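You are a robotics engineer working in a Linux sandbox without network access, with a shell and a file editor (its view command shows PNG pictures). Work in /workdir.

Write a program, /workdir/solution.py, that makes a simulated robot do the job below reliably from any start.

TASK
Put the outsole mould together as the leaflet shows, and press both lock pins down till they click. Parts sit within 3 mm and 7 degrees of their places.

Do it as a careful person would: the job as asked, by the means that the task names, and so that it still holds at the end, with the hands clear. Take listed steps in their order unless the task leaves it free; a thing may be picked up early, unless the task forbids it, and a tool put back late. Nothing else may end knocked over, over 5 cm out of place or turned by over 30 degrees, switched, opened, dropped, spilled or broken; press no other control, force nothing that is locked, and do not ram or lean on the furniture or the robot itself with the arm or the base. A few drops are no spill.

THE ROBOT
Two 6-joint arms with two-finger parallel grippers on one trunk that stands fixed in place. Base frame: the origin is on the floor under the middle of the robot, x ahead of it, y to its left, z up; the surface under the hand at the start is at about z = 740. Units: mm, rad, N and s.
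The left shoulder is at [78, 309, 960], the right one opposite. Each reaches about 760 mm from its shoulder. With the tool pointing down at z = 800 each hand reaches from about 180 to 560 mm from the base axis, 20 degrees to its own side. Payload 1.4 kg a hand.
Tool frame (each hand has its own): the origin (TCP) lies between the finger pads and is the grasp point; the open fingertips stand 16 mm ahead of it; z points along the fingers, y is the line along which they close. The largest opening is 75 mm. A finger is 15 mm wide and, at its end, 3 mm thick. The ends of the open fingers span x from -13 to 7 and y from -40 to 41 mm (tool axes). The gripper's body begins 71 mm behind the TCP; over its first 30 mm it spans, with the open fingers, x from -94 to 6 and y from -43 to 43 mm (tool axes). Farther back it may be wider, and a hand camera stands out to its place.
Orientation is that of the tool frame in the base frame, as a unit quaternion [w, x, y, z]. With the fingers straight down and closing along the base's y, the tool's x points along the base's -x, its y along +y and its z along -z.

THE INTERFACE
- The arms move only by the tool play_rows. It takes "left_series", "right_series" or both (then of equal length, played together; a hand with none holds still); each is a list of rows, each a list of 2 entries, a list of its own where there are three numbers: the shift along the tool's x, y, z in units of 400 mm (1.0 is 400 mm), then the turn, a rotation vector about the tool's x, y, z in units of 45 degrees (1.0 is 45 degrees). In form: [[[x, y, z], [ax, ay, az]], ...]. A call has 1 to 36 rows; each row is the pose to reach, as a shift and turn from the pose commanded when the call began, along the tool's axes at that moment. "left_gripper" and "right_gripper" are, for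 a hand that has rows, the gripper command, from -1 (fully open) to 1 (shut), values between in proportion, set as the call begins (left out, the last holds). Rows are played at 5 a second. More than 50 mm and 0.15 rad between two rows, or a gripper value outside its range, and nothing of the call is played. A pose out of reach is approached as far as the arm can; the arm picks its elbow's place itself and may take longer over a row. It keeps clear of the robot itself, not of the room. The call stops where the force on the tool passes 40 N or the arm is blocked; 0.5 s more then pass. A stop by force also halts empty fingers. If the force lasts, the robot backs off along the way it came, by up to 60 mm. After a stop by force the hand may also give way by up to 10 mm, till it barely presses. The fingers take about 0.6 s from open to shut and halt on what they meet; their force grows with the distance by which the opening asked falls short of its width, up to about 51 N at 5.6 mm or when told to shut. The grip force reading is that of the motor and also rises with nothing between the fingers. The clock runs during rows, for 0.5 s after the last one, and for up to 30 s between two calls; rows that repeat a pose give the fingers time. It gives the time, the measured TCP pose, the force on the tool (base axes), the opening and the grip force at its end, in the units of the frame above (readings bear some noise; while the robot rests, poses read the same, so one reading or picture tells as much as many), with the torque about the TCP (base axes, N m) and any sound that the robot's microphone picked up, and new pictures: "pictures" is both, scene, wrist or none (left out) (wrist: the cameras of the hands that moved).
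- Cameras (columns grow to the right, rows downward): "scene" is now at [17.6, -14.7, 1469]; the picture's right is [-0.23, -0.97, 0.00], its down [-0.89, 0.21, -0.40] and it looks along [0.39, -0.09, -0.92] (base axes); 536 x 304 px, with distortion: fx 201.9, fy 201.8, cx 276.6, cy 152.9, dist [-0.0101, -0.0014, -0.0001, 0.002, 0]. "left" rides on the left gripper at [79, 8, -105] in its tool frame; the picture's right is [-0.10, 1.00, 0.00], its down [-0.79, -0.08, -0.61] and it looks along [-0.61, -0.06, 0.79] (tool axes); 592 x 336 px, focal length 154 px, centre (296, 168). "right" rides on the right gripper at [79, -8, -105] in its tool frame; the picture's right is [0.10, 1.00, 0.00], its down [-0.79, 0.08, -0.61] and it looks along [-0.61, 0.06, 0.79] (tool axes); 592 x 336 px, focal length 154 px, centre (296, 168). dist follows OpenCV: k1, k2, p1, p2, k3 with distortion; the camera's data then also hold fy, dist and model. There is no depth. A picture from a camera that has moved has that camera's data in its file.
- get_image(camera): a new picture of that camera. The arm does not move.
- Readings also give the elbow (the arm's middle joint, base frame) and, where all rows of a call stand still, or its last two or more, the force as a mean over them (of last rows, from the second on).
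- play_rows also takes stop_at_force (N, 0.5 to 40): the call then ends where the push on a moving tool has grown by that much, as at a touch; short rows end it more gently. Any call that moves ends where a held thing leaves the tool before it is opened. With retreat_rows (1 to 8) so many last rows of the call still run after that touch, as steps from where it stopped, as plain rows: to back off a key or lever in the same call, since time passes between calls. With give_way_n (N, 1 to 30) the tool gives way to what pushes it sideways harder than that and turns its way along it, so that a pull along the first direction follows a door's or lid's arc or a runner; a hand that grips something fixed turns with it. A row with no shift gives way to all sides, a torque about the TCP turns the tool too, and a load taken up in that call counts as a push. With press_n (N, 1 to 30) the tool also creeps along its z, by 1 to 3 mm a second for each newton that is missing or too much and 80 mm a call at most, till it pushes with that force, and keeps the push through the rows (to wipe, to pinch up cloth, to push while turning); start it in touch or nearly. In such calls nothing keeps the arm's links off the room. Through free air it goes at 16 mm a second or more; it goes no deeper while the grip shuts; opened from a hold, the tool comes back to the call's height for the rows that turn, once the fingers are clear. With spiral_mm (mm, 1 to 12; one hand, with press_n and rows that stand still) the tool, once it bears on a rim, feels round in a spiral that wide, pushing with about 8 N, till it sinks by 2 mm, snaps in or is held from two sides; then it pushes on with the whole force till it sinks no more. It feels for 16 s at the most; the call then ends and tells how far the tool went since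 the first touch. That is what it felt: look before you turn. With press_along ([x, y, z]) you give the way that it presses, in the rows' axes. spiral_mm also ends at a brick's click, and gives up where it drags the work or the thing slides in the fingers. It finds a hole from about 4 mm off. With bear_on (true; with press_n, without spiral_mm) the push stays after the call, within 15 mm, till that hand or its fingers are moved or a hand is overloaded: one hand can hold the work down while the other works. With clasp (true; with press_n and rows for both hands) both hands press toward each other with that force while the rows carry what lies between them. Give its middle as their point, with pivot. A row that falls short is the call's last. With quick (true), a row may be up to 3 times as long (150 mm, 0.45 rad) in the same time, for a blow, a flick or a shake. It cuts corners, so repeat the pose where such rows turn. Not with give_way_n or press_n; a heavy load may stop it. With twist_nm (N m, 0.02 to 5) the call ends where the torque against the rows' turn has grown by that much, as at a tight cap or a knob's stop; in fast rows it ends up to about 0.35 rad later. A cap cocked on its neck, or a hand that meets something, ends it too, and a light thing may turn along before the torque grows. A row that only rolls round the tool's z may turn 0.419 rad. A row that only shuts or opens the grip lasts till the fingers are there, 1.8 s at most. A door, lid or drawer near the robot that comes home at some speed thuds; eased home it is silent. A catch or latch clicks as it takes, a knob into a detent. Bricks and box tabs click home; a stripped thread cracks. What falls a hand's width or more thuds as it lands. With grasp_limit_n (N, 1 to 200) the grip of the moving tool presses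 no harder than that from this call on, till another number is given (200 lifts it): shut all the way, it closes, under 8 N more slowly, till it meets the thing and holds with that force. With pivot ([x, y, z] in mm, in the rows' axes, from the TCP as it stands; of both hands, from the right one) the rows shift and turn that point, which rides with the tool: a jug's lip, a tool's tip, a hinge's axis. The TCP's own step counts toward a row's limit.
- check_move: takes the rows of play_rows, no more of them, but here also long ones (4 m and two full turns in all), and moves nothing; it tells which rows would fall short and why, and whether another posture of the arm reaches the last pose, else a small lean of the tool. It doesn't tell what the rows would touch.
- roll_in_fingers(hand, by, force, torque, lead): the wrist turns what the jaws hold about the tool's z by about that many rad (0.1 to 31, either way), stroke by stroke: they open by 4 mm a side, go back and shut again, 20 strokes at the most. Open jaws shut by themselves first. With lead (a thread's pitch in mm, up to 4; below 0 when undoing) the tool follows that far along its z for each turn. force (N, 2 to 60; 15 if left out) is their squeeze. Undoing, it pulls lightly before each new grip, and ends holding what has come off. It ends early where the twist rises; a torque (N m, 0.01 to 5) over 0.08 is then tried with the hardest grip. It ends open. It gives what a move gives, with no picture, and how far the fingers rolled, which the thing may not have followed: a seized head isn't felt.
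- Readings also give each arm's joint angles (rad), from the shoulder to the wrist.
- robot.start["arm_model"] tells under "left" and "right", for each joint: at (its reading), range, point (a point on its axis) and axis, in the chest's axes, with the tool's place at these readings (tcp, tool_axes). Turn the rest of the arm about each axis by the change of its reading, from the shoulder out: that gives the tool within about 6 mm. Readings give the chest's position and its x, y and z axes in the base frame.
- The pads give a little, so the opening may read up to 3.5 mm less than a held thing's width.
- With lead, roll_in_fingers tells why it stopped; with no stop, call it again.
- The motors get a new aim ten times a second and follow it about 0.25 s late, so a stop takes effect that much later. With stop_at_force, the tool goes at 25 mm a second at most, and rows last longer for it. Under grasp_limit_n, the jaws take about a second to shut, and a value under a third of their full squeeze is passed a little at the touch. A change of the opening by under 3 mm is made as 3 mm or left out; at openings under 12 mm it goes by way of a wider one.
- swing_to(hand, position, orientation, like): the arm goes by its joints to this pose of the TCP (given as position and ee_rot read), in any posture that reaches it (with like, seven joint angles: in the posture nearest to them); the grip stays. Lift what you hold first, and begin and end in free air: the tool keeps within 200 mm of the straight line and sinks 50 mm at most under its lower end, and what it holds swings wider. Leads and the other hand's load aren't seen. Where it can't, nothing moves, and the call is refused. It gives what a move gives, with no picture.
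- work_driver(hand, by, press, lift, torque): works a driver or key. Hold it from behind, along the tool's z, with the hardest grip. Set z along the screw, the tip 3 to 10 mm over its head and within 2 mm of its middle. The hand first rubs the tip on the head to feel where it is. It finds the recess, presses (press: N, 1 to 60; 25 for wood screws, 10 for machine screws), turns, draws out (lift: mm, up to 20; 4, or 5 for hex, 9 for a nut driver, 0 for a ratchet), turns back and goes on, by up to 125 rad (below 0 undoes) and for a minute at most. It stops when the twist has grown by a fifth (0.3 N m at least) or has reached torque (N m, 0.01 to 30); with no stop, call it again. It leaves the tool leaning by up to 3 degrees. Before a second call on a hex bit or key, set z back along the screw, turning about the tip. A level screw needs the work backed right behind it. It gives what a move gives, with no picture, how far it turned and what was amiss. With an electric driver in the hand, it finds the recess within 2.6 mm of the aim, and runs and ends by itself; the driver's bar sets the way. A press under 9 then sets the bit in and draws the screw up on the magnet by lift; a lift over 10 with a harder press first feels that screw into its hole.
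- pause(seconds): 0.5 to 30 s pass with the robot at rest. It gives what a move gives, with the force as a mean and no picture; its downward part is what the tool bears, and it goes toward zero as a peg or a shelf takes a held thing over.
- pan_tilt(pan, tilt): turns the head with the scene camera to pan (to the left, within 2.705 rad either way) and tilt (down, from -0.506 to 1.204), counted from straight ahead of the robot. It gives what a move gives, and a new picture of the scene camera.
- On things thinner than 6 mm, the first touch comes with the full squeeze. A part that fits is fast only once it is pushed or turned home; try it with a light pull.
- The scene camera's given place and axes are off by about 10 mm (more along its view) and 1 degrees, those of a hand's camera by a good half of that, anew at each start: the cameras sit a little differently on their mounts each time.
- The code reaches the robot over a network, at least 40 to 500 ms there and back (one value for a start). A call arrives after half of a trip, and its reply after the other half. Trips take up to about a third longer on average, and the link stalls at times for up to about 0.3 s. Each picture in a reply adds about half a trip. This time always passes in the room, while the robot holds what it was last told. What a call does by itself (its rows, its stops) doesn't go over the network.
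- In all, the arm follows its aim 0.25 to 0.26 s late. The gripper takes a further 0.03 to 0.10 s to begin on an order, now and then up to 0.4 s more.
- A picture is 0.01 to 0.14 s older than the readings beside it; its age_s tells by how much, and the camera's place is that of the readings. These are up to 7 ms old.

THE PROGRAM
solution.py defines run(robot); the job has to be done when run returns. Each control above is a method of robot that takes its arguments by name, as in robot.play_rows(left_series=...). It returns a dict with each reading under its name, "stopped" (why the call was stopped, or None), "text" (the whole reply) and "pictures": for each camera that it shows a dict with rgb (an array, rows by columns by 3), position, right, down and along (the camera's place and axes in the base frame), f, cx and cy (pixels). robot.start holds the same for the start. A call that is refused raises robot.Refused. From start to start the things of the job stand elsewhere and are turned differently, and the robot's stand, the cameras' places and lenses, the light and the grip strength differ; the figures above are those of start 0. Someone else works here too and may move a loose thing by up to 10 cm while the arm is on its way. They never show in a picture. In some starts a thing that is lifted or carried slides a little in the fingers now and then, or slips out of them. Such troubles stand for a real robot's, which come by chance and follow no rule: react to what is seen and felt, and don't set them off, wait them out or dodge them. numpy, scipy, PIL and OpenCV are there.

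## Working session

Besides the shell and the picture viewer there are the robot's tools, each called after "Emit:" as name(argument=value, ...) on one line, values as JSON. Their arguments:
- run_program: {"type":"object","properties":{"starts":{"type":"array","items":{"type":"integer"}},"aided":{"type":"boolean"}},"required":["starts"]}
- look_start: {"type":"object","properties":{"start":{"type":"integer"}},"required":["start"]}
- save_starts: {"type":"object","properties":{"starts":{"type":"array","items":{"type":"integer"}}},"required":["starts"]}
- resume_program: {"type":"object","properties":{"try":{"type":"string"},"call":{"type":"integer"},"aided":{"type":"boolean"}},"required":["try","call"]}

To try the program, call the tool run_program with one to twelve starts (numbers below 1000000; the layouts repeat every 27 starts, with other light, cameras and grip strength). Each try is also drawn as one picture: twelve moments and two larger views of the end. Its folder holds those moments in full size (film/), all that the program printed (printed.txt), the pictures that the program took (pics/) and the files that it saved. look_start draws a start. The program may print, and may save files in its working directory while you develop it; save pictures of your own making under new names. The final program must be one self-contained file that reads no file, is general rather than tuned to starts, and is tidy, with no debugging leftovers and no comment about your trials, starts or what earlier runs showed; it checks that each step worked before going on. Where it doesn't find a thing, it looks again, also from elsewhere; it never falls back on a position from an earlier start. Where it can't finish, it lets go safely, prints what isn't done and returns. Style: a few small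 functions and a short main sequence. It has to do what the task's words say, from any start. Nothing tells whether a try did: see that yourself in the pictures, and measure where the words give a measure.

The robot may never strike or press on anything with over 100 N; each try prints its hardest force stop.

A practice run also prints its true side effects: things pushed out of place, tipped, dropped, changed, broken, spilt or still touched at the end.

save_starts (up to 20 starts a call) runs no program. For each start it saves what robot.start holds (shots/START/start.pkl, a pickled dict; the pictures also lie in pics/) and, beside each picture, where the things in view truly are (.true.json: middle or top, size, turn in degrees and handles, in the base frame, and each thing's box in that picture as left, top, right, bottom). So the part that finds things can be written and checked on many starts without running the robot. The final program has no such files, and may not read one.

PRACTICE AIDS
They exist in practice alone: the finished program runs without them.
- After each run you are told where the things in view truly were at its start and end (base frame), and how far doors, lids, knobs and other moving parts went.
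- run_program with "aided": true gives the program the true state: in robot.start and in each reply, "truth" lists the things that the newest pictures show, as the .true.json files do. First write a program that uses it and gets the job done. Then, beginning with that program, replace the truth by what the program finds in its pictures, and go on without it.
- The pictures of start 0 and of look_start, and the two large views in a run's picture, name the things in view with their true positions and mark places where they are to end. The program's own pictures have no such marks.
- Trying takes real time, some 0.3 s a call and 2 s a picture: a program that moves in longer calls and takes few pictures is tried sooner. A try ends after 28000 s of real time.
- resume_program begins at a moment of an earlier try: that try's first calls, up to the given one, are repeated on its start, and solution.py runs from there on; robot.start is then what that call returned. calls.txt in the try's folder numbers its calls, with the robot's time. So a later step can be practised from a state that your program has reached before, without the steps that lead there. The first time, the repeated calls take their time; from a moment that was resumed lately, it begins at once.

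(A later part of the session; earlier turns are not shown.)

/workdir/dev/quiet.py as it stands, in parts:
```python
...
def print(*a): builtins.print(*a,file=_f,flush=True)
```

```bash
cd /workdir; cat src/50_arm.py; cat dev/hook.py
```

```text
# ---------------------------------------------------------------- moving an arm

STICKING = np.array([4, 16, 13, 10, 7, 5]) / 1000
STIFFNESS = np.array([80, 80, 80, 10, 10, 10]) * 1000
LEVERS = np.array([450, 450, 350, 240, 170, 100])
OPEN, EMPTY = 75, 1.5
FINGERTIP = np.array([7, 0, 16])
HAND_BALLS = np.array([(0, 0, 0, 20), (-15, 0, -35, 45), (-44, 0, -90, 68), (60, 0, -105, 35), (-44, 0, -160, 55)])


class Arm(ArmModel):
    """Moves an arm in its joints' terms, leading each joint by what its friction holds back."""

    def __init__(self, robot, name):
        super().__init__(name, robot.start)
        self.robot, self.aim, self.heard, self.failures = robot, self.angles, '', []
        self.leads = np.array([-STICKING, STICKING])
        self.rest = np.array([0.6 * self.side, 0, 0.3, 1.2, 0, 0])

    def solve(self, tools):
        """The joint readings at which the tool truly has these poses."""
        angles = joint_angles(inverse(self.root()) @ tools)
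        return angles - self.bias(angles if angles.ndim == 1 else self.angles)

    def bearing(self, point):
        """The heading from the shoulder to a point."""
        return math.atan2(*(point - self.root()[:3, 3])[1::-1])

    def nearest(self, tool):
        return np.clip(self.solve(tool), JOINT_LOW + 0.03, JOINT_HIGH - 0.03)

    def strain(self, tools):
        """How awkward these poses are for the arm, or how like one that failed; infinite out of reach."""
        angles = self.solve(tools)
        room = np.minimum(angles - JOINT_LOW, JOINT_HIGH - angles)
        cost = (0.1 / np.maximum(room, 0.01)).sum(-1) + 0.7 * np.square(angles[..., 4:]).sum(-1)
        for stretched, scale in ((-0.3, 0.25), (-0.85, 0.07)):
            cost += np.square(np.maximum(stretched - angles[..., 2], 0) / scale)
        cost += sum(10 * np.exp(-np.square(angles - failure).sum(-1) / 0.15) for failure in self.failures)
        return np.where(room.min(-1) > 0.07, cost, np.inf)

    def balls(self, angles):
        """Rows of middle and radius of balls that take in the hand and the forearm."""
        tool, _, pivots = chain(angles)
        middles = np.vstack([moved(tool, HAND_BALLS[:, :3]), np.linspace(pivots[2], pivots[3], 5)])
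        return np.c_[moved(self.root(), middles), np.r_[HAND_BALLS[:, 3], np.full(5, 50)]]

    def gap(self, angles):
        """The room that these joint angles leave to the other arm."""
        mine, theirs = self.balls(angles)[:, None], self.other.balls(self.other.angles)
        return (norm((mine - theirs)[..., :3], axis=2) - (mine + theirs)[..., 3]).min()

    def rows(self, aims):
        start = inverse(chain(self.aim)[0])
        steps = [start @ chain(aim)[0] for aim in aims]
        return {self.name + '_series': [[list(step[:3, 3] / 400), list(rotation_vector(step[:3, :3]) / (45 * DEG))]
                                        for step in steps]}

    def is_parked(self):
        return norm(self.angles - self.rest) < 0.1

    def meets_other(self, path):
        """Asks the robot whether the other arm is in the way of a path."""
        if self.other.is_parked():
            return False
        with contextlib.suppress(self.robot.Refused):
            return 'other arm' in self.robot.check_move(**self.rows(path[::-(len(path) // 36 + 1)][::-1]))['text']

    def play(self, aims, width=None, **options):
        """Plays rows through these joint aims."""
        aims = [aim for start, end in zip([self.aim, *aims], aims) for aim in self.sweep(start, end)]
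        while len(aims) > 36:
            self.play(aims[:36], width)
            aims = aims[36:]
        if width is not None:
            options[self.name + '_gripper'] = float(np.clip(1 - 2 * width / OPEN, -1, 1))
        try:
            reply = self.robot.play_rows(**self.rows(aims), **options)
        except self.robot.Refused as refusal:
            raise Trouble(f'the {self.name} arm refused a move: {refusal}') from None
        self.read(reply)
        self.heard += str(reply.get('heard', ''))
        self.aim = self.angles if reply['stopped'] else np.array(aims[-1])
        if reply['stopped'] or 'out of reach' in reply['text']:
            self.settle_aim()
            if reply['stopped'] or np.abs(self.angles - aims[-1]).max() > 0.04:
                raise Trouble(f"the {self.name} arm fell short: {reply['stopped'] or 'out of reach'}")
        if self.load and self.width < EMPTY:
            raise Trouble(f'the {self.load.name} slipped out of the fingers')
        return reply

    def settle_aim(self):
        """Makes the pose at which the arm stands its commanded pose."""
        tool = self.shoulder @ chain(self.angles)[0]
        turn = np.roll(Rotation.from_matrix(tool[:3, :3]).as_quat(), 1)
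        with contextlib.suppress(self.robot.Refused):
            reply = self.robot.swing_to(hand=self.name, position=list(tool[:3, 3]), orientation=list(turn))
            self.aim = self.angles
            self.read(reply)

    def sweep(self, start, end, step=35):
        """Joint aims that lead evenly from start to end."""
        poses = [chain(angles)[0] for angles in np.linspace(start, end, 5)]
        twists = np.array([twist_between(a, b) for a, b in zip(poses, poses[1:])])
        count = 4 * max(norm(twists[:, :3], axis=1).max() / step, norm(twists[:, 3:], axis=1).max() / 0.12)
        return list(np.linspace(start, end, int(count) + 2)[1:])

    def line(self, start, end, step):
        """Joint aims that keep the tool on the straight line between two poses."""
        twist = twist_between(start, end)
        count = int(max(norm(twist[:3]) / step, norm(twist[3:]) / 0.07)) + 1
        return [self.nearest(nudged(start, twist * (k + 1) / count)) for k in range(count)]

    def loading(self, angles, force, point):
        """How far the aims must lead the joints for a point of the hand to exert this force."""
        push, angles = force @ self.root()[:3, :3], angles + self.bias(self.angles)
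        return np.r_[push, np.cross(chain(angles)[0][:3, :3] @ point, push)] @ jacobian(angles) / STIFFNESS

    def led(self, path):
        """The aims that lead each joint along a path against its friction and the load, and the share of each lead."""
        def carrying(angles):
            return self.loading(angles, self.load.weight * UP, self.load.pose[:3, 3]) if self.load else 0

        low, high = self.leads
        share, aims = np.clip((self.aim - self.angles - carrying(self.angles) - low) / (high - low), 0, 1), []
        for last, angles in zip([self.angles, *path], path):
            share = np.clip(share + (angles - last) * LEVERS, 0, 1)
            aims.append(angles + carrying(angles) + low + share * (high - low))
        return aims, share

    def follow(self, path, width=None):
        """Moves along a path through free air and learns the leads from what is missing at its end."""
        aims, share = self.led(path + path[-1:])
        self.play(aims, width)
        missing = path[-1] - self.angles
        if np.abs(missing).max() < 0.025:
            self.leads += 0.3 * np.clip(missing, -0.01, 0.01) * [share == 0, share == 1]
            self.leads = np.clip(self.leads, np.outer((-2, 0.1), STICKING), np.outer((-0.1, 2), STICKING))

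    def glide(self, tool, step=8):
        self.follow(self.line(self.tool(), tool, step))

    def creep(self, tool, push, tolerances):
        """Brings the load to its place in a tool pose in small steps, over it first and then down; gives what is left.

        Where it is held up, it pushes harder and harder until it has reached the given push.
        """
        def way(to):
            return (to @ self.load.pose - self.load.where())[:3, 3]

        force, nearest = np.zeros(3), norm(way(tool) / tolerances)
        for _ in range(24):
            if norm(way(tool) / tolerances) < 1 or norm(force) > push:
                break
            step = raised(tool, max(-way(tool)[2] - 2, 0))
            self.urge([(step, force, 1)] * 2)
            if norm(way(tool) / tolerances) < nearest - 0.6 / min(tolerances):
                force, nearest = force / 2, norm(way(tool) / tolerances)
            else:
                force = force + push / 5.5 * unit(way(step))
        left = way(tool)
        self.settle_aim()
        return left

    def urge(self, steps):
        """Goes through steps of (tool pose, force, rows), so that the load or fingertip pushes with each force."""
        path, loads, start, before = [], [], self.tool(), np.zeros(3)
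        point = self.load.pose[:3, 3] if self.load else FINGERTIP
        for tool, force, rows in steps:
            for share in np.arange(1, rows + 1) / rows:
                path.append(self.nearest(nudged(start, twist_between(start, tool) * share)))
                loads.append(self.loading(path[-1], before + (force - before) * share, point))
            start, before = tool, force
        return self.play(list(np.add(self.led(path)[0], loads)))

    def heard_click(self):
        return 'snap' in self.heard or 'click' in self.heard

    def bear_down(self, tool):
        """Rests the fingertip on its place in a tool pose, and pushes down harder and harder until something clicks.

        Each push eases off again, as a call that ends under a heavy load counts as blocked.
        """
        def drift(force):
            bending = self.errors['sag'] * self.loading(self.angles, force, FINGERTIP) * STIFFNESS / 1000
            return moved(self.tool(self.angles - bending) - tool, FINGERTIP) * LEVEL

        def step(force, rows):
            return pose(moved(self.tool(), FINGERTIP) - drift(force) - axes @ FINGERTIP, axes), force, rows

        axes, resting = tool[:3, :3], np.zeros(3)
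        for push in (3, 6, 9, 15, 20, 24, 28, 32, 36, 40):
            before, aside = resting, resting * LEVEL - 0.2 * drift(resting)
            pushing, resting = aside - push * UP, aside - min(push, 9) * UP
            self.urge([step(before, 1), step(pushing, 4), step(pushing, 3), step(resting, 4)])
            if self.heard_click():
                break
        self.urge([(self.tool(), resting, 1), (self.tool(), 0 * UP, 4)])

    def grip(self, width):
        self.play([self.aim] * 5, width)

    def squeeze(self):
        """Shuts the fingers gently before it shuts them hard, as a blow can fling a tapering part away."""
        self.settle_aim()
        for limit, rows in ((15, 7), (200, 3)):
            self.play([self.aim] * rows, 0, grasp_limit_n=limit)


# ---------------------------------------------------------------- keeping clear of things

@functools.lru_cache(maxsize=None)
def gripper_points(width):
    """Rows of a point on the hand, in the tool's frame, and the room that it needs."""
    points = []
    for z in (16, 13, 9, 4, -3, -11, -22, -34, -45, -56):
        back = np.interp(z, (-56, -34, 13, 16), (-55, -42.6, -12.8, -8))
        thick = np.interp(z, (-50, -11, 14), (24, 7.4, 3.1))
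        room = np.interp(z, (-56, 13), (6, 1))
        for x in np.linspace(back, 7, int((7 - back) / 8) + 2):
            points += [(x, side * (width / 2 + y), z, room) for side in (-1, 1) for y in (0, thick)]
    points += [(x, y, z, 8) for x in np.linspace(-94, 6, 8) for y in np.linspace(-43, 43, 7) for z in (-71, -101)]
    points += [(x, y, -105, 24) for x in (25, 50, 79) for y in (-14, 14)]
    return np.array(points + [(-44, 0, -135, 50), (-44, 0, -175, 60)])


def clearance(points, room, things):
    """The least spare room between these points and the table or any of the things."""
    least = (points[..., 2] - room).min()
    room = np.broadcast_to(room, points.shape[:-1])
    for thing in things:
        local = moved(inverse(thing.pose), points)
        near = (np.abs(local - thing.middle) < thing.extent + room[..., None] + 25).all(-1)
        if near.any():
            least = min(least, *((prism.distance(local[near]) - room[near]).min() for prism in thing.prisms))
    return least


def hand_clearance(tools, widths, things):
    points = np.vstack([gripper_points(round(width)) for width in widths])
    return clearance(np.array([moved(tool, points[:, :3]) for tool in tools]), points[:, 3], things)


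# ======== development harness
import builtins, pickle, sys, time, traceback
np.set_printoptions(precision=2, suppress=True, linewidth=200)
_out = open('out.txt', 'w')
LOG = []
import re
def dbg(*a): builtins.print(f'[{len(LOG)}]', re.sub(r'(?<=[\[ ]) +','',' '.join(map(str,a))), file=_out, flush=True)
KEYS=set()
class Tap:
    def __init__(s, robot): s._r = robot; s.start = robot.start; s.Refused = robot.Refused; s.last = robot.start
    def __getattr__(s, name):
        f = getattr(s._r, name)
        def call(**kw):
            try: o = f(**kw)
            except s.Refused as e:
                LOG.append((name, kw, {'refused': str(e)})); dbg('REFUSED', name, e); raise
            LOG.append((name, kw, o)); s.last = o
            if o.get('stopped'): dbg('STOPPED', o['stopped'][:150])
            for line in o['text'].split('\n'):
                if name!='check_move' and re.search('heard|reach',line): dbg('SOUND',line[:150])
            return o
        return call
NAMES={'heel tread plate':'heel','arch tread plate':'arch','ball tread plate':'ball','toe tread plate':'toe','size stamp':'stamp','heel filler':'filler','mould frame':'frame','mould lid':'lid','guide pin':'guide pin','air vent':'vent','pouring bush':'bush','lock pin':'lock pin'}
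TAP=[]
def all_truth():
    for o in [TAP[0].start]+[l[2] for l in LOG]:
        t=o.get('truth') or []
        yield from (t['things'] if isinstance(t,dict) else t)
BASE=[]
def base_centre():
    if BASE: return BASE[0]
    for t in all_truth():
        if t['name']=='pouring bush': return np.array([t['centre'][0]+104,t['centre'][1]-324.7,740])
def truth_of(thing):
    B=base_centre(); m=moved(thing.where(),thing.middle)
    if B is None: return ''
    t=TAP[0].last.get('truth') or []
    c=[(rot_z(90*DEG)@(t['centre']-B),t) for t in (t['things'] if isinstance(t,dict) else t) if NAMES.get(t['name'])==thing.name]
    if not c: return ''
    p,t=min(c,key=lambda x:norm(x[0]-m)); return f"true err {np.round(m-p,1)} yaw {t['yaw']+90:.0f} tilt {t['tilt']}"
def show(thing):
    w=thing.where(); return f"{thing.name} {np.round(w[:3,3],1)} yaw {heading(w)/DEG:.1f} up {np.round(w[:2,2]/DEG,1)} {truth_of(thing)}"
def drawview(world,view,things,scale=2,gain=1.2):
    im=cv2.resize(np.clip(view.rgb[...,::-1]*gain,0,255).astype(np.uint8),None,fx=scale,fy=scale,interpolation=cv2.INTER_CUBIC)
    for t in things:
        rows,tones=world.visible_edges(view,t) if t.prisms[0].tone else ([],0)
        if t.name=='leaflet':
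            for x,y in view.pixels(moved(t.pose,t.corners[len(t.corners)//2:])): cv2.circle(im,(int(x*scale),int(y*scale)),1,(255,0,0),-1)
        if not len(rows): continue
        px=view.pixels(rows[:,0]); r,n,o,c,s=world.measure(view,t,world.covariance,0)
        for (x,y),oo,cc in zip(px,o,c):
            cv2.circle(im,(int(((x+.5)*scale-.5)*16),int(((y+.5)*scale-.5)*16)),12,(0,255,0) if cc>.3 and abs(oo)<1 else (0,0,255),-1,cv2.LINE_AA,4)
    return im
def wrap(cls,name):
    def deco(f):
        old=getattr(cls,name); setattr(cls,name,lambda s,*a,**k:f(old,s,*a,**k))
    return deco
@wrap(Cell,'look')
def _(old,s,arm,*a,**k):
    E={k:x.copy() for k,x in arm.errors.items()}; v=old(s,arm,*a,**k); E,arm.errors=arm.errors,E; T=arm.tool(); arm.errors=E; e=twist_between(T,arm.tool())
    dbg('look',arm.name[0],np.round(arm.tool()[:3,3]),'inn',np.round(e[:3],1),' '.join(f'{t.name[:3]}{g*100:.0f}' for t,g in v.shares.items() if g>=0),f'q3 {arm.angles[2]:.1f} |',rel(arm) if arm.load else rel(arm.other) if arm.other.load else '')
    cv2.imwrite(f'o{len(LOG):04d}.jpg',drawview(s,v,s.things)); return v
@wrap(Cell,'recognise')
def _(old,s,view,names,spot,radius,*x):
    o2=s.observe; R=[]
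    def obs(v,th,*a,**k): g=o2(v,th,*a,**k); R.append(f'{th[0].name}@{heading(th[0].pose)/DEG:.0f}:{g[0][0]:.2f}'); return g
    s.observe=obs
    try: n,w=old(s,view,names,spot,radius,*x)
    finally: del s.observe
    dbg('  recognise',np.round(spot),' '.join(sorted(R,key=lambda r:-float(r.split(':')[1]))[:3]),'->',n and show(Thing(n,w))); return n,w
SNAP={}
@wrap(Cell,'picture')
def _(old,s,arm):
    v=old(s,arm)
    SNAP[len(LOG)]=dict(arm=arm.name,cov=np.float32(s.covariance),things=[(t.name,t.pose.copy(),t.holder and t.holder.name) for t in s.things],
        arms={a.name:dict(errors={k:e.copy() for k,e in a.errors.items()},angles=a.angles,direction=a.direction,width=a.width,table_hue=a.table_hue,table_light=getattr(a,'table_light',None)) for a in s.arms})
    return v
_init=Trouble.__init__
def _tinit(s,*a): _init(s,*a); dbg('TROUBLE',*a)
Trouble.__init__=_tinit
def rel(arm):
    t=arm.load
    return f"{t.name} {np.round(t.where()[:3,3],1)} up {np.round(t.where()[:2,2]/DEG,1)} yaw {heading(t.where())/DEG:.1f} {truth_of(t).split(' yaw')[0][5:]}" if t else f"T {np.round(arm.tool()[:3,3],1)}"
WATCH=[]
def watch():
    t=TAP[0].last.get('truth') or []; B=base_centre(); out=''
    for x in (t['things'] if isinstance(t,dict) else t) if WATCH else ():
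        n=NAMES.get(x['name']); p=rot_z(90*DEG)@(x['centre']-B)
        if n in('vent','guide pin','lock pin') and p[2]>30 and abs(p[1])<40 and p[0]*WATCH[0]>0 and abs(p[0])<150:
            out+=f"{n[0].upper()}({p[0]:.0f},{p[1]:.0f},{p[2]-30*(n=='lock pin'):.0f})t{x['tilt']}"+(f"y{x['yaw']:.0f} " if n=='vent' else ' ')
    return out
def force(arm): return np.round(rot_z(90*DEG)@TAP[0].last[arm.name+'_wrist_force'],1)
@wrap(Arm,'glide')
def _(old,s,tool,*a,**k):
    r=old(s,tool,*a,**k); e=twist_between(tool,s.tool()); dbg('  glide err',np.round(e[:3],1),np.round(e[3:]/DEG,1),'F',force(s),rel(s)); return r
@wrap(Arm,'grip')
def _(old,s,w,**k):
    T=s.tool(); r=old(s,w,**k); dbg('  grip',round(w,1),'moved',np.round(s.tool()[:3,3]-T[:3,3],1),'w',s.width,rel(s),'leads',np.int32(s.leads.ravel()*1000)); return r
@wrap(Arm,'squeeze')
def _(old,s):
    T=s.tool(); old(s); dbg('  grip 0 moved',np.round(s.tool()[:3,3]-T[:3,3],1),'w',s.width,rel(s))
CHUNK=[0]
@wrap(Arm,'urge')
def _(old,s,steps,*a,**k):
    if CHUNK[0]:
        def play(aims,**kk):
            del s.play
            for i in range(0,len(aims),CHUNK[0]):
                r=s.play(aims[i:i+CHUNK[0]],**kk); dbg('     .',i+CHUNK[0],'F',force(s),rel(s))
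            return r
        s.play=play
    r=old(s,steps,*a,**k)
    if QUIET[0]: QUIET.append('%.1f,%.1f,%.0f'%(*(s.load.where()-steps[-1][0]@s.load.pose)[:2,3],s.load.where()[2,3])+(f'F{norm(steps[-1][1]):.1f}' if norm(steps[-1][1])>.5 else '')); return r
    e=twist_between(steps[-1][0],s.tool()); dbg('  urge  lag',np.round(e[:3],1),np.round(e[3:]/DEG,1),'F',force(s),rel(s),watch()); return r
KIN=[]
@wrap(Arm,'read')
def _(old,s,r):
    old(s,r); KIN.append((len(LOG),s.name,getattr(s,'aim',s.angles).copy(),s.angles.copy(),np.r_[r[s.name+'_wrist_force'],r[s.name+'_torque']],r.get(s.name+'_mean force'),r['t']))
def pitch_of(T): return round(math.atan2(-T[2,0],-T[2,2])/DEG)
def desc(h): return '-' if not h else f'{h.arm.name[0]} c{h.cost:.1f} w{h.width:.0f} p{pitch_of(h.start@h.grip)}/{pitch_of(h.goal@h.grip)} y{heading(-h.start@h.grip)/DEG:.0f}/{heading(-h.goal@h.grip)/DEG:.0f}'
def state(s):
    return dict(v2=1,cov=s.covariance.copy(),things=[(t.name,t.pose.copy(),t.holder and t.holder.name) for t in s.things],arm=s.arm.name,missing=list(s.missing),fallen=set(s.fallen),origin=s.origin,base=base_centre(),
      locked=[SEATS.index(k) for k in s.locked],fitted=[(SEATS.index(k),s.things.index(t)) for k,t in s.fitted.items()],
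      arms={a.name:{k:v for k,v in pickle.loads(pickle.dumps({k:v for k,v in a.__dict__.items() if k not in('robot','load','other')})).items()} for a in s.arms})
def restore(robot,S):
    c=Fitter(robot); A={a.name:a for a in c.arms}
    for t in list(c.things): c.remove(t)
    for name,where,h in S['things']:
        t=c.add(name,where.copy(),np.zeros(6)); t.holder=A.get(h)
        if h: A[h].load=t
    c.locked={SEATS[i] for i in S.get('locked',())}; c.origin=S.get('origin')
    c.base=c.things[0]; c.covariance=S['cov']; c.arm=A[S['arm']]; c.missing=S['missing']; c.fallen=S.get('fallen',set()); BASE.extend([S['base']] if S.get('base') is not None else []); c.fitted={SEATS[i if 'v2' in S else {10:11,11:12,12:10}.get(i,i)]:c.things[j] for i,j in S['fitted']}
    for h,d in S['arms'].items(): A[h].__dict__.update(d)
    if not c.named('robot'): c.add('robot',c.arms[0].root()@inverse(c.arms[0].shoulder),np.zeros(6))
    return c
CHECK={}
@wrap(Fitter,'fit')
def _(old,s,seat):
    CHECK[SEATS.index(seat)]=(len(LOG),state(s)); dbg('=====',SEATS.index(seat),seat.name,'t',TAP[0].last['t']); old(s,seat); dbg('===== done',show(s.fitted[seat]))
@wrap(Fitter,'plan')
def _(old,s,thing,seat):
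    t0=time.time(); h=old(s,thing,seat)
    if not h: dbg('== no plan',show(thing)); return h
    dbg('== plan',show(thing),'|',desc(h),f'o{h.opening:.0f} tilt{(h.start@h.grip)[2,1]:.2f}','->',h.seat and h.seat.name,np.round(h.goal[:3,3]),f'{time.time()-t0:.1f}s'); return h
@wrap(Fitter,'feel_in')
def _(old,s,arm,seat,goal,way,lean,aside,w):
    dbg('== feel',seat.name,np.round(way[:2],1),round(lean/DEG),aside,'goal',np.round(s.place_of(seat)[:3,3],1)); old(s,arm,seat,goal,way,lean,aside,w)
@wrap(Fitter,'sink')
def _(old,s,*a):
    r=old(s,*a); dbg('== sunk',r,np.round(a[0].load.where()[:3,3]-a[2][:3,3],1),truth_of(a[0].load)); return r
@wrap(Fitter,'check_load')
def _(old,s,arm,*a):
    p=arm.load.pose.copy(); old(s,arm,*a); e=twist_between(p,arm.load.pose)
    if norm(e[:3])>1.5 or norm(e[3:])>2*DEG: dbg('== slid',np.round(e[:3],1),np.round(e[3:]/DEG,1),rel(arm))
@wrap(Fitter,'drag')
def _(old,s,thing):
    CHECK['drag',len(LOG)]=(len(LOG),state(s)); dbg('== drag',show(thing)); old(s,thing); dbg('== dragged',show(thing))
@wrap(Fitter,'recover')
def _(old,s):
    dbg('== recover',s.arm.width); old(s)
@wrap(Fitter,'press')
def _(old,s,seat):
    pin=s.fitted[seat]; CHECK['press',len(s.locked)]=(len(LOG),state(s)); WATCH[:]=[pin.pose[0,3]]; dbg('== press',show(pin)); r=old(s,seat); dbg('== pressed',r,show(pin),watch()); WATCH[:]=[]; return r
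@wrap(Fitter,'is_seated')
def _(old,s,thing,seat):
    r=old(s,thing,seat); dbg('== seated',r,show(thing)); return r
real_run=run
@wrap(Fitter,'steer')
def _(old,s,arm,*a):
    old(s,arm,*a); dbg('== steered',rel(arm),watch())
@wrap(Fitter,'thread')
def _(old,s,arm,seat,stance):
    WATCH[:]=[seat.place[0]]; CHECK['thread',SEATS.index(seat)]=(len(LOG),state(s)); dbg('== thread')
    try: old(s,arm,seat,stance); dbg('== caught',rel(arm),watch())
    finally: WATCH[:]=[]
@wrap(Fitter,'centre_lid')
def _(old,s,arm,seat,stance):
    old(s,arm,seat,stance); dbg('== centred hole',np.round((s.place_of(seat)[:3,3]-seat.place)[:2],2),'pin',np.round(arm.load.where()[:3,3]-(seat.place[0],0,0),2),watch())
@wrap(Arm,'meets_other')
def _(old,s,path):
    r=old(s,path)
    if r: dbg('== meets other',s.name)
    return r
QUIET=[0]
@wrap(Arm,'creep')
def _(old,s,tool,push,tol):
    n=len(LOG); QUIET[:]=[1]
    try: r=old(s,tool,push,tol)
    finally: trace=QUIET[1:]; QUIET[:]=[0]
    dbg('  creep',len(LOG)-n,np.round(-r,1),rel(s),watch(),' '.join(trace)); return r
@wrap(Fitter,'watch')
def _(old,s,arm):
    old(s,arm); dbg('== watch',[(np.round(w.tool()[:3,3]),round(w.gap(w.angles)),round(norm((w.tool()@w.mount())[:3,3]-arm.load.where()[:3,3])),round(math.acos(abs(w.tool()[:3,1]@arm.tool()[:3,1]))/DEG),pitch_of(w.tool())) for w in s.watchers])
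@wrap(Fitter,'mend')
def _(old,s):
    CHECK['mend',len(s.locked)]=(len(LOG),state(s)); dbg('===== mend'); old(s)
def run(robot):
    tap = Tap(robot)
    TAP.append(tap)
    try: main(tap)
    except Exception:
        dbg(traceback.format_exc()[-700:]); builtins.print(traceback.format_exc()[-150:])
    finally: pickle.dump((dict(robot.start), LOG), open('log.pkl', 'wb')); pickle.dump(SNAP,open('snap.pkl','wb')); pickle.dump(KIN,open('kin.pkl','wb')); pickle.dump(CHECK,open('check.pkl','wb'))
```

```bash
cd /workdir; sed -n 560,606p runs/090_start31/out.txt | cut -c1-330; sed -n 120,178p src/20_shapes.py
```

```text
[703] look r [190. -175. 52.] inn [-0.5 0.3 -0. ] bas98 rac84 q3 0.1 | 
[703]  recognise [210. -209. 0.] lock pin@-59:0.79 lock pin@119:0.57 lock pin@-141:0.55 -> lock pin [164.7 -236.1 10.1] yaw 30.0 up [49.6 28.6] 
[703] == plan lock pin [164.1 -236.5 10.1] yaw -153.5 up [49.3 29.3] | r c7.8 w20 p-35/56 y31/105 o32 tilt0.00 -> lock pin [119. -0. 43.] 0.1s
[705] look r [220. -202. 54.] inn [0.6 0.3 -0.4] bas98 ven100 gui82 fra44 lid88 loc64 q3 0.1 | 
[706]  glide err [-0.1 0.6 1. ] [0.2 -0. -0.1] F [0.6 0.7 1.3] T [219.7 -202.6 38.4]
[707] look r [220. -203. 38.] inn [0. -0.1 0.1] bas95 fra46 lid89 loc68 q3 0.1 | 
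[708]  glide err [-0.1 0.2 0.7] [0.1 0.2 0.1] F [-1.7 -2.9 2. ] T [219.8 -202.7 20.2]
[709] look r [220. -203. 20.] inn [0.2 0.1 0.2] bas90 loc62 q3 0.1 | 
[712]  grip 0 moved [0.2 -0.1 -0.1] w 18.6 T [220.2 -202.7 20.2]
[713] look r [220. -202. 20.] inn [0. 0.3 0.2] bas90 loc53 q3 0.1 | lock pin [165.5 -236. 10. ] up [49.4 28.9] yaw -69.4 
[714]  glide err [-0.3 0.1 -1.5] [0.1 0. -0. ] F [1.1 3. -2.7] lock pin [165.2 -235.9 38.4] up [49.5 28.9] yaw -70.6 
[715] look r [220. -202. 49.] inn [0.1 -0.1 -0.1] bas98 fra48 lid91 loc57 q3 0.1 | lock pin [165.2 -235.9 38.2] up [49.4 29.1] yaw -66.4 
[715] == slid [-2.9 0.9 5.1] [-0.6 -11.2 0. ] lock pin [164.4 -235.6 32.4] up [48.7 28. ] yaw 30.9 
[715] == thread
[718] == watch [(array([-29., -34., 160.]), 64, 297, 90, 60)]
[719] look l [-28. -35. 159.] inn [-0. 0.2 0.2] bas43 ven93 ven34 bus76 gui34 fra2 lid43 loc51 q3 -0.1 | lock pin [119.6 1.9 79.7] up [-0.5 0. ] yaw 104.6 
[720] look r [118. -4. 145.] inn [-1.2 -0.3 -0.1] bas79 rac86 ven90 ven100 bus90 gui83 fra6 lid75 loc88 q3 0.3 | lock pin [117.7 0.3 78.4] up [-0.5 1. ] yaw 104.8 
[721]  glide err [-1.4 0.4 0.5] [-0.1 -0.1 0.3] F [-0.4 3.4 -0.2] lock pin [117.7 0.7 63.5] up [-0.2 -0.7] yaw 105.1 
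[727]  creep 6 [0. -0.3 -0.6] lock pin [119.1 0.2 62.4] up [-0. -0.8] yaw 104.7 -1.4,1.1,63 1.9,-4.0,59 1.0,-0.5,62 -0.2,0.9,63F0.6 0.0,-0.3,62
[728] look l [-28. -35. 157.] inn [-1.1 0.8 -0.2] bas47 ven92 ven30 bus73 gui60 fra2 lid42 loc62 q3 -0.1 | lock pin [118.8 1.3 61.8] up [0.1 -1.4] yaw 104.8 
[729] look r [120. -6. 129.] inn [0.6 -0.3 -0.3] bas76 rac84 ven85 ven98 bus83 gui61 fra19 lid79 loc90 q3 0.3 | lock pin [119.4 0.6 61.6] up [-0.2 -0.5] yaw 104.2 
[729] == steered lock pin [119.4 0.6 61.6] up [-0.2 -0.5] yaw 104.2 
[742]  creep 13 [-0.1 1. 3.8] lock pin [118.5 2.9 56.4] up [0.2 -1.4] yaw 104.8 -0.0,0.2,60 0.2,-1.5,57 -0.1,-0.1,56 -0.3,0.9,56 -0.2,1.4,56F0.5 -0.5,1.1,56F1.1 0.6,0.4,55F1.6 0.3,1.2,56F0.8 -0.0,1.1,56F1.3 -0.0,0.3,55F1.9 -0.1,1.0,55F2.4 -0.1,1.0,55F3.0
[743]  glide err [0.8 -2.4 -4. ] [-0.7 -0.1 -0. ] F [0.1 -0.1 -2.9] lock pin [119.8 -2.6 58.9] up [-0.1 -0.2] yaw 104.8 
[746]  creep 3 [0.5 -0.6 -1.1] lock pin [119.4 -0.5 61.6] up [-0. -0.6] yaw 104.8 -0.5,1.2,63 0.5,-0.6,62
[747] look l [-28. -36. 155.] inn [0. -0.5 -0.4] bas41 ven93 ven43 bus78 gui56 fra1 lid43 loc72 q3 -0.1 | lock pin [120.9 -5.8 61.4] up [-1.5 4.7] yaw 104.8 
[748] look r [120. -8. 128.] inn [-0.3 -0.4 -0.3] bas72 rac86 ven86 ven95 bus90 gui74 fra15 lid81 loc98 q3 0.3 | lock pin [120.5 -6.4 61.4] up [-1.7 5. ] yaw 104.9 
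[748] == slid [3.8 -0. -4.1] [-0.1 5.8 -0.3] lock pin [120.5 -6.4 61.4] up [-1.7 5. ] yaw 104.9 
[749]  glide err [-1.2 -1. -1. ] [-0.4 -0.2 0.4] F [-1. 4.1 -0.8] lock pin [117.7 -0.9 61.9] up [-0.2 -0.4] yaw 105.2 
[754]  creep 5 [0.4 0.4 1. ] lock pin [119.2 0.7 63.8] up [0.2 -0.9] yaw 104.8 -0.3,-1.1,61 2.2,0.8,64 1.2,0.1,63 0.4,0.4,64
[755] look l [-27. -36. 154.] inn [0.7 -0. 0.1] bas36 ven94 ven41 bus75 gui55 fra3 lid41 loc67 q3 -0.1 | lock pin [119.4 -0.2 64. ] up [-0.1 0.2] yaw 104.8 
[756] look r [121. -7. 131.] inn [0.5 0.3 0.2] bas73 rac82 ven92 ven98 bus78 gui50 fra18 lid80 loc90 q3 0.5 | lock pin [119.9 0.4 64.4] up [-0.1 -0.1] yaw 104.3 
[756] == steered lock pin [119.9 0.4 64.4] up [-0.1 -0.1] yaw 104.3 
[767]  creep 11 [0.4 0.6 -0.2] lock pin [119.4 0.5 49.7] up [-0.1 -0.8] yaw 104.7 1.3,0.9,63 -0.6,-0.5,61 -0.2,1.2,60 -0.1,1.2,59 0.0,-0.3,57 0.5,-0.9,55 0.0,-0.2,54 0.1,-0.2,52F0.5 0.4,-1.2,49 0.4,0.6,51
[768] look l [-28. -36. 153.] inn [-0.4 -0.2 -0.5] bas37 ven89 ven40 bus71 gui70 fra4 lid44 loc86 q3 -0.1 | lock pin [119.5 0.2 49.6] up [-0.2 -0.3] yaw 104.7 
[769] look r [120. -8. 116.] inn [-0.9 0. 0.3] bas66 rac75 ven86 ven92 bus82 gui88 gui75 fra16 lid78 loc90 q3 0.5 | lock pin [118.6 0.4 50.1] up [-0.1 -0.5] yaw 104.7 
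[769] == centred hole [-0.13 0.15] pin [-0.41 0.4 50.08] 
[769] == caught lock pin [118.6 0.4 50.1] up [-0.1 -0.5] yaw 104.7 
[770]  grip 26.3 moved [0.1 0. 0. ] w 26.4 T [120.2 -8.2 116. ] leads [-4 -14 -9 -13 -3 -7 1 10 9 7 7 4]
[771]  glide err [0.1 -1.3 -0.4] [-0. 0. 0.] F [-0.2 -0.7 -2.7] T [120.3 -9.5 145.5]
[773] look l [-28. -37. 152.] inn [0.4 -0.1 -0. ] bas38 ven0 ven0 bus62 gui92 fra2 lid45 loc36 q3 -0.1 | 
[774] look r [119. -11. 146.] inn [-0.9 -1.2 0.1] bas69 rac83 ven0 ven0 bus91 gui75 fra21 lid84 loc39 q3 0.5 | 
[778] look r [132. 22. 149.] inn [0.7 0.2 -0.3] bas67 ven0 ven0 bus87 gui76 fra16 lid63 loc49 q3 -0.3 | 
[778] == seated True lock pin [119.5 0.9 42.1] yaw 0.3 up [4.3 -3.1] 
[778] ===== done lock pin [119.5 0.9 42.1] yaw 0.3 up [4.3 -3.1] 
[778] ===== 14 lock pin t 1584.5
[781] look l [-367. -27. 69.] inn [0.6 -0.1 1.7] bas80 rac89 fra30 lid47 q3 -0.1 | 

def eared_sole():
    """The outline of frame and lid: the sole with an ear for the pins at each end."""
    rim, ear = sole(7.3), 12.6
    angles = np.linspace(-90, 90, 11) * DEG
    tip = np.c_[119.3 + ear * np.cos(angles), ear * np.sin(angles)]
    near = cut(rim[:, ::-1], -99, -ear)[:, ::-1]
    far = cut(rim[:, ::-1], ear, 99)[:, ::-1]
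    near, far = np.roll(near, -near[:, 0].argmin(), 0), np.roll(far, -far[:, 0].argmax(), 0)
    return np.vstack([near, tip, far, -tip])


BASE_TOP, POCKET_FLOOR, LID_TOP, RACK_TOP = 28, 23, 58, 34
GUIDE_X, LOCK_X, BUSH_X, VENT_X, STAMP_AT = 94, 119, -36, (-66, 58), (-10.3, 1.1)
PLATE_X = {'heel': (-74.7, -30.2), 'arch': (-29.5, 7.2), 'ball': (7.9, 41.5), 'toe': (42.2, 74.7)}
RACK_SEATS = {'vent': (-129, -95), 'bush': (-55,), 'guide pin': (79, 119)}


def plate(name, holes=()):
    outline = cut(sole(-0.7), *PLATE_X[name])
    return Prism(outline - (np.mean(PLATE_X[name]), 0), 0, 14, 'green', holes)


PIN_HOLES = [circle(radius, side * x) for radius, x in ((5, GUIDE_X), (4, LOCK_X)) for side in (-1, 1)]
LID_HOLES = [circle(5.3, BUSH_X)] + [circle(3.6, x) for x in VENT_X]
SHAPES = {
    'base': [Prism(rectangle(297.8, 119.3), POCKET_FLOOR, BASE_TOP, 'pale', PIN_HOLES + [sole(0)], 'top'),
             Prism(rectangle(297.8, 119.3), 0, POCKET_FLOOR, None, PIN_HOLES + [circle(6.3, *STAMP_AT)])],
    'stamp': [Prism(circle(5.6), 0, 21, 'yellow')],
    'heel': [plate('heel'), Prism(circle(2.4), 16, 24, None), Prism(circle(5), 14, 16, None)],
    'arch': [plate('arch', [circle(6.8, 0.8, 1.1)])],
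    'ball': [plate('ball')],
    'toe': [plate('toe')],
    'filler': [Prism(circle(12), 0, 10, 'brown', [circle(3.2)])],
    'frame': [Prism(eared_sole(), 0, 22, 'pale', PIN_HOLES + [sole(0)], 'top')],
    'lid': [Prism(eared_sole(), 0, 8, 'pale', PIN_HOLES + LID_HOLES, 'top'),
            Prism(rectangle(36, 12.5, 4.2), 8, 30, 'dark')],
    'rack': [Prism(rectangle(300, 36), 0, RACK_TOP, 'brown', [circle(4, -9), circle(4, 37)])],
    'leaflet foot': [Prism(rectangle(425, 16, y=8), 0, 0.1, 'paper', shows='top')],
    'leaflet': [Prism(rectangle(430, 290, y=145), -150, 0, None)],
    'robot': [Prism(rectangle(100, 960, x=142), 0, 868, None),
              *(Prism(circle(72, 60, y), 0, 1050, None) for y in (-300, 300))],
    'next workplace': [Prism(rectangle(200, 600), 0, 45, None)],
    'guide pin': [Prism(circle(4.9), 0, 55, 'steel')],
    'vent': [Prism(circle(6.5), 7, 19.5, 'copper'), Prism(circle(3.1), 0.5, 7, 'copper')],
    'bush': [Prism(circle(12), 7, 25.5, 'yellow'), Prism(circle(4.8), 0.5, 7, 'yellow')],
    'lock pin': [Prism(circle(10), 45, 60, 'red'), Prism(circle(3.4), 2, 45, 'steel')],
}
SHAPES['stocked rack'] = SHAPES['rack'] + [Prism(circle(12, *RACK_SEATS['bush']), RACK_TOP, RACK_TOP + 18.5, 'yellow')]
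ROUND = ('stamp', 'filler', 'guide pin', 'vent', 'bush', 'lock pin')


def rests(name):
    """The ways in which a part may lie on the table, the usual one first, with its first prism over the origin."""
    prism = SHAPES[name][0]
    lying = pose((-(prism.bottom + prism.top) / 2, 0, prism.outline[0, 0]), rot_y(90 * DEG))
    headlong = pose(UP * prism.top, rot_y(180 * DEG))
    return {'stamp': [pose(), lying], 'guide pin': [lying, pose()], 'lock pin': [lying, headlong],
            'vent': [lying, headlong, pose()], 'bush': [lying, headlong, pose()]}.get(name, [pose()])
```

```bash
cd /workdir; sed -n 705,748p runs/090_start31/out.txt | cut -c1-300; grep -n "centred\|seated False\|===== mend" runs/090_start*/out.txt | cut -c1-200
```

```text
[944] ===== 11 vent t 1943.9
[947] look l [-316. -142. 78.] inn [1. 0.9 -0.6] bas61 rac84 fra8 lid59 ven0 q3 0.1 | 
[949] look l [-317. -111. 81.] inn [-0.7 -0.6 1.3] bas63 rac78 fra13 lid61 ven0 q3 -0.1 | 
[952] look r [60. -1. 120.] inn [-1.1 0. 0.4] bas79 rac89 ven0 bus100 gui58 gui83 fra38 lid77 loc25 loc61 ven0 q3 0.3 | 
[955] look l [-308. -110. 168.] inn [-0.7 0.9 -0. ] bas78 rac81 fra4 lid44 q3 -0.1 | 
[957] look l [-73. -69. 96.] inn [0. -0.6 -0.9] bas61 rac100 ven0 bus93 fra7 lid63 loc36 q3 -0.2 | 
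[957]  recognise [-57. -50. 28.] vent@26:0.81 vent@1:0.72 vent@-179:0.50 -> vent [-52.3 -36.6 34.6] yaw -105.0 up [-14.8 -55.3] 
[957] == plan vent [-54.6 -36.8 33. ] yaw -108.4 up [-10.5 -55.1] | r c22.2 w13 p33/-46 y78/-136 o25 tilt0.03 -> vent [59. 1. 51.] 1.0s
[960] look r [-59. -59. 85.] inn [1. 0.6 0.4] bas95 rac85 bus97 gui84 gui100 fra23 lid82 loc67 loc60 ven72 q3 -0.1 | 
[961]  glide err [-1.3 3. -0.3] [0.1 0. 0.1] F [-2.6 2.2 0.1] T [-58.4 -60.5 63.1]
[962]  glide err [-0.9 2.4 -0.4] [0.1 0.1 0. ] F [-2.3 3.7 -1.5] T [-58.1 -61.1 63. ]
[963]  glide err [-1.6 2. -0.4] [0.1 0. 0.1] F [-2.3 2.7 -1.1] T [-58.7 -61.5 63. ]
[964]  glide err [0.4 -0.7 -2.4] [-0.1 -0.1 0.1] F [-3.1 4.4 -1.5] T [-56.7 -64.1 61. ]
[965] look r [-57. -64. 61.] inn [-0.4 0.2 0.3] bas93 rac89 ven0 bus73 gui58 fra43 lid83 loc51 ven76 q3 -0.0 | 
[966]  glide err [-0.4 -0.1 1.9] [-0. 0.1 -0.1] F [1. -0.8 3.5] T [-56.9 -63.4 47. ]
[967] look r [-56. -63. 47.] inn [0.7 -0. -0.4] bas95 rac84 ven0 bus95 gui83 fra52 lid86 loc47 ven80 q3 0.0 | 
[970]  grip 0 moved [0.5 0. -0.1] w 11.3 T [-55.7 -63.4 46.5]
[971] look r [-56. -63. 47.] inn [-0.2 -0. 0.1] bas94 rac89 ven0 gui75 fra55 lid83 loc53 q3 0.0 | vent [-55.2 -35. 32.9] up [-1.2 -56.7] yaw 87.4 
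[972]  glide err [-0.1 0.1 0.7] [-0.1 -0.1 -0. ] F [0.1 -0.1 -1.7] vent [-55.3 -34.9 63.6] up [-1.3 -56.7] yaw 87.9 
[973] look r [-56. -63. 77.] inn [-0.3 -0.1 0.3] bas96 rac92 bus93 gui76 gui78 fra38 lid80 loc57 loc60 ven64 q3 -0.0 | vent [-55.4 -35. 63.7] up [-0.9 -56.7] yaw 89.0 
[973] == slid [1.2 -0. 1.6] [-0.1 0.5 -0.3] vent [-55.5 -35.1 61.8] up [-0.9 -56.6] yaw 89.0 
[973] == thread
[976] == watch [(array([-153., -31., 171.]), 47, 359, 37, 60)]
[977] look l [-153. -32. 169.] inn [-0.1 0.2 -0.5] bas77 ven29 bus84 fra3 lid44 loc33 q3 -0.1 | vent [58.2 -0.9 78.7] up [0.3 -0.9] yaw -134.6 
[978] look r [51. -11. 106.] inn [0. -0.9 -1.6] bas60 rac95 bus64 gui100 fra46 lid43 loc93 ven94 q3 -0.1 | vent [57.1 -3.2 76.1] up [1.4 1.1] yaw -134.5 
[978] == slid [-1.3 -0.3 -1.3] [-0.3 -2.1 -0.4] vent [57.1 -3.2 76.1] up [1.4 1.1] yaw -134.5 
[979]  glide err [0.1 -0.6 -2. ] [-0.3 0.3 0.2] F [-1.3 0. 1.1] vent [59.2 0.1 60.9] up [0.4 -1. ] yaw -134.6 
[983]  creep 4 [0.3 0.3 0. ] vent [59.5 1.3 63.8] up [0.1 -1.4] yaw -134.8 0.4,-0.7,62 -0.2,1.3,64 0.3,0.3,63
[984] look l [-152. -33. 168.] inn [0.3 0. 0.1] bas77 ven20 bus81 fra4 lid48 loc37 q3 -0.1 | vent [59.5 1.3 63.9] up [0.1 -1.4] yaw -134.9 
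[985] look r [53. -8. 93.] inn [-0. -0.3 -0.3] bas62 rac100 bus66 gui99 fra35 lid46 loc88 ven96 q3 -0.1 | vent [59.5 0.6 62.8] up [0.4 -0.9] yaw -134.9 
[985] == steered vent [59.5 0.6 62.8] up [0.4 -0.9] yaw -134.9 
[993]  creep 8 [-0.4 0.1 0.3] vent [59. 0.9 51.3] up [0.2 -1.5] yaw -134.7 0.6,0.8,62 1.3,-0.9,59F0.5 1.7,-1.0,56 0.4,0.3,55 0.6,0.0,54 0.5,0.2,53 -0.4,0.1,51
[993] == caught vent [59. 0.9 51.3] up [0.2 -1.5] yaw -134.7 
[994]  grip 19.3 moved [0.3 0.1 0. ] w 19.4 T [52.6 -7.8 81. ] leads [-4 -18 -8 -6 -9 -6 2 12 8 4 6 4]
[995]  glide err [0.1 -0.3 2. ] [0.3 0.2 0. ] F [1.3 -0. -2.2] T [52.7 -8.1 113. ]
[997] look l [-153. -33. 167.] inn [-0.3 -0.5 -0.6] bas78 ven18 bus83 fra4 lid46 loc40 q3 -0.1 | 
[998] look r [53. -8. 112.] inn [-0.2 0.1 0. ] bas56 rac94 bus89 gui100 fra58 lid39 loc98 ven94 q3 -0.1 | 
[1002] look r [37. 8. 113.] inn [0.8 1. 1.5] bas87 rac73 ven0 bus78 gui54 gui86 fra13 lid45 loc82 loc60 ven94 q3 -0.5 | 
[1002] == seated True vent [57.8 0.5 52.2] yaw -134.4 up [-0.4 -1.2] 
[1002] ===== done vent [58.8 0.8 50.7] yaw 0.0 up [-0. -1.1] 
[1004] look r [-56. -6. 134.] inn [0.3 -0.4 -0.8] bas98 rac88 ven0 bus98 gui85 fra4 lid56 loc44 ven81 q3 -0.2 | 
[1007] look l [-76. -8. 137.] inn [-0. 0.5 0.9] bas63 ven0 bus90 gui73 fra4 lid41 loc31 ven59 q3 -0.3 | 
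[1009] look l [-58. 8. 114.] inn [0.4 0.1 0.1] bas69 ven0 bus86 gui90 gui34 fra2 lid43 loc38 loc35 ven28 q3 -0.3 | 
[1009] == seated False vent [-65.8 5.7 50.6] yaw -0.2 up [-0. -0.8] 
runs/090_start20/out.txt:589:[757] == centred hole [0.1 -0.49] pin [-0.82 0.68 51.94] 
runs/090_start22/out.txt:159:[218] == seated False toe [52.9 0.7 22.7] yaw 1.4 up [-0.2 0.5] 
runs/090_start22/out.txt:163:[226] == seated False toe [53.1 1.1 23. ] yaw 3.2 up [0.7 -1.5] 
runs/090_start22/out.txt:535:[721] == centred hole [-0.18 0.65] pin [-0.5 -0.26 49.43] 
runs/090_start22/out.txt:587:[786] == centred hole [0.27 0.07] pin [0.58 0.09 51.07] 
runs/090_start22/out.txt:596:[795] ===== mend
runs/090_start22/out.txt:640:[840] ===== mend
runs/090_start23/out.txt:542:[676] == centred hole [-0.08 0.52] pin [-0.18 -0.76 50.35] 
runs/090_start23/out.txt:576:[727] == centred hole [0.13 -0.18] pin [-0.68 -0.47 50.92] 
runs/090_start23/out.txt:585:[736] ===== mend
runs/090_start23/out.txt:625:[778] ===== mend
runs/090_start24/out.txt:572:[743] == centred hole [-0.12 1.1 ] pin [-0.57 -0.34 50.82] 
runs/090_start24/out.txt:664:[899] == centred hole [-0.44 -0.6 ] pin [0.16 -0.34 51.47] 
runs/090_start24/out.txt:673:[908] ===== mend
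runs/090_start24/out.txt:741:[978] ===== mend
runs/090_start25/out.txt:574:[729] == centred hole [0.43 0.81] pin [0.04 -0.01 51.76] 
runs/090_start26/out.txt:536:[727] == centred hole [-0.05 -0.08] pin [0.11 -0.66 50.61] 
runs/090_start31/out.txt:596:[769] == centred hole [-0.13 0.15] pin [-0.41 0.4 50.08] 
runs/090_start31/out.txt:689:[926] == centred hole [2.65 -0.79] pin [0.95 -1.46 49.72] 
runs/090_start31/out.txt:698:[935] ===== mend
runs/090_start31/out.txt:704:[944] == seated False vent [57.8 0.2 50.7] yaw 0.0 up [0.1 -0.6] 
runs/090_start31/out.txt:748:[1009] == seated False vent [-65.8 5.7 50.6] yaw -0.2 up [-0. -0.8] 
runs/090_start33/out.txt:591:[781] == centred hole [0.54 0.56] pin [-0.19 -1.01 52.8 ] 
runs/090_start33/out.txt:661:[885] == centred hole [-0.05 -1.08] pin [0.39 0.21 50.73] 
runs/090_start33/out.txt:670:[897] ===== mend
runs/090_start33/out.txt:716:[944] ===== mend
runs/090_start57/out.txt:591:[760] == centred hole [0.99 0.46] pin [0.06 -0.27 49.72] 
runs/090_start57/out.txt:669:[890] == centred hole [1.52 -1.11] pin [-0.02 -0.02 49.96] 
runs/090_start57/out.txt:678:[899] ===== mend
runs/090_start57/out.txt:686:[911] == seated False vent [-66.4 1.3 50.8] yaw 0.6 up [0.1 -0.5] 
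runs/090_start57/out.txt:849:[1188] ===== mend
```

```bash
cd /workdir; cat t_c3.py; ls runs/090_start31/film; python3 - <<'E'
import cv2,numpy as np
ims=[cv2.imread(f'runs/090_start31/o{n:04d}.jpg') for n in (960,967,998,1002)]
print([i.shape for i in ims])
ims=[i[100:560,300:900] for i in ims]
cv2.imwrite('v/c.png',np.vstack([np.hstack(ims[:2]),np.hstack(ims[2:])]))
E
```

```text
from sn import *
run=sys.argv[1]; ims=[]
for n in map(int,sys.argv[3:]):
    c,a,v=load(run,n); held=[x.load for x in c.arms if x.load]
    th=held[0] if held else min(c.named(sys.argv[2]),key=lambda t:t.pose[2,2])
    p=moved(th.where(),th.middle); ims.append(np.vstack([crop(c,v,p,[],28,5),crop(c,v,p,[th],28,5)]))
cv2.imwrite('v/c.png',np.hstack(ims))
00_0s.png
01_53s.png
02_128s.png
03_214s.png
04_341s.png
05_530s.png
06_824s.png
07_1016s.png
08_1253s.png
09_1545s.png
10_2011s.png
11_2450s.png
[(672, 1184, 3), (672, 1184, 3), (672, 1184, 3), (672, 1184, 3)]
```

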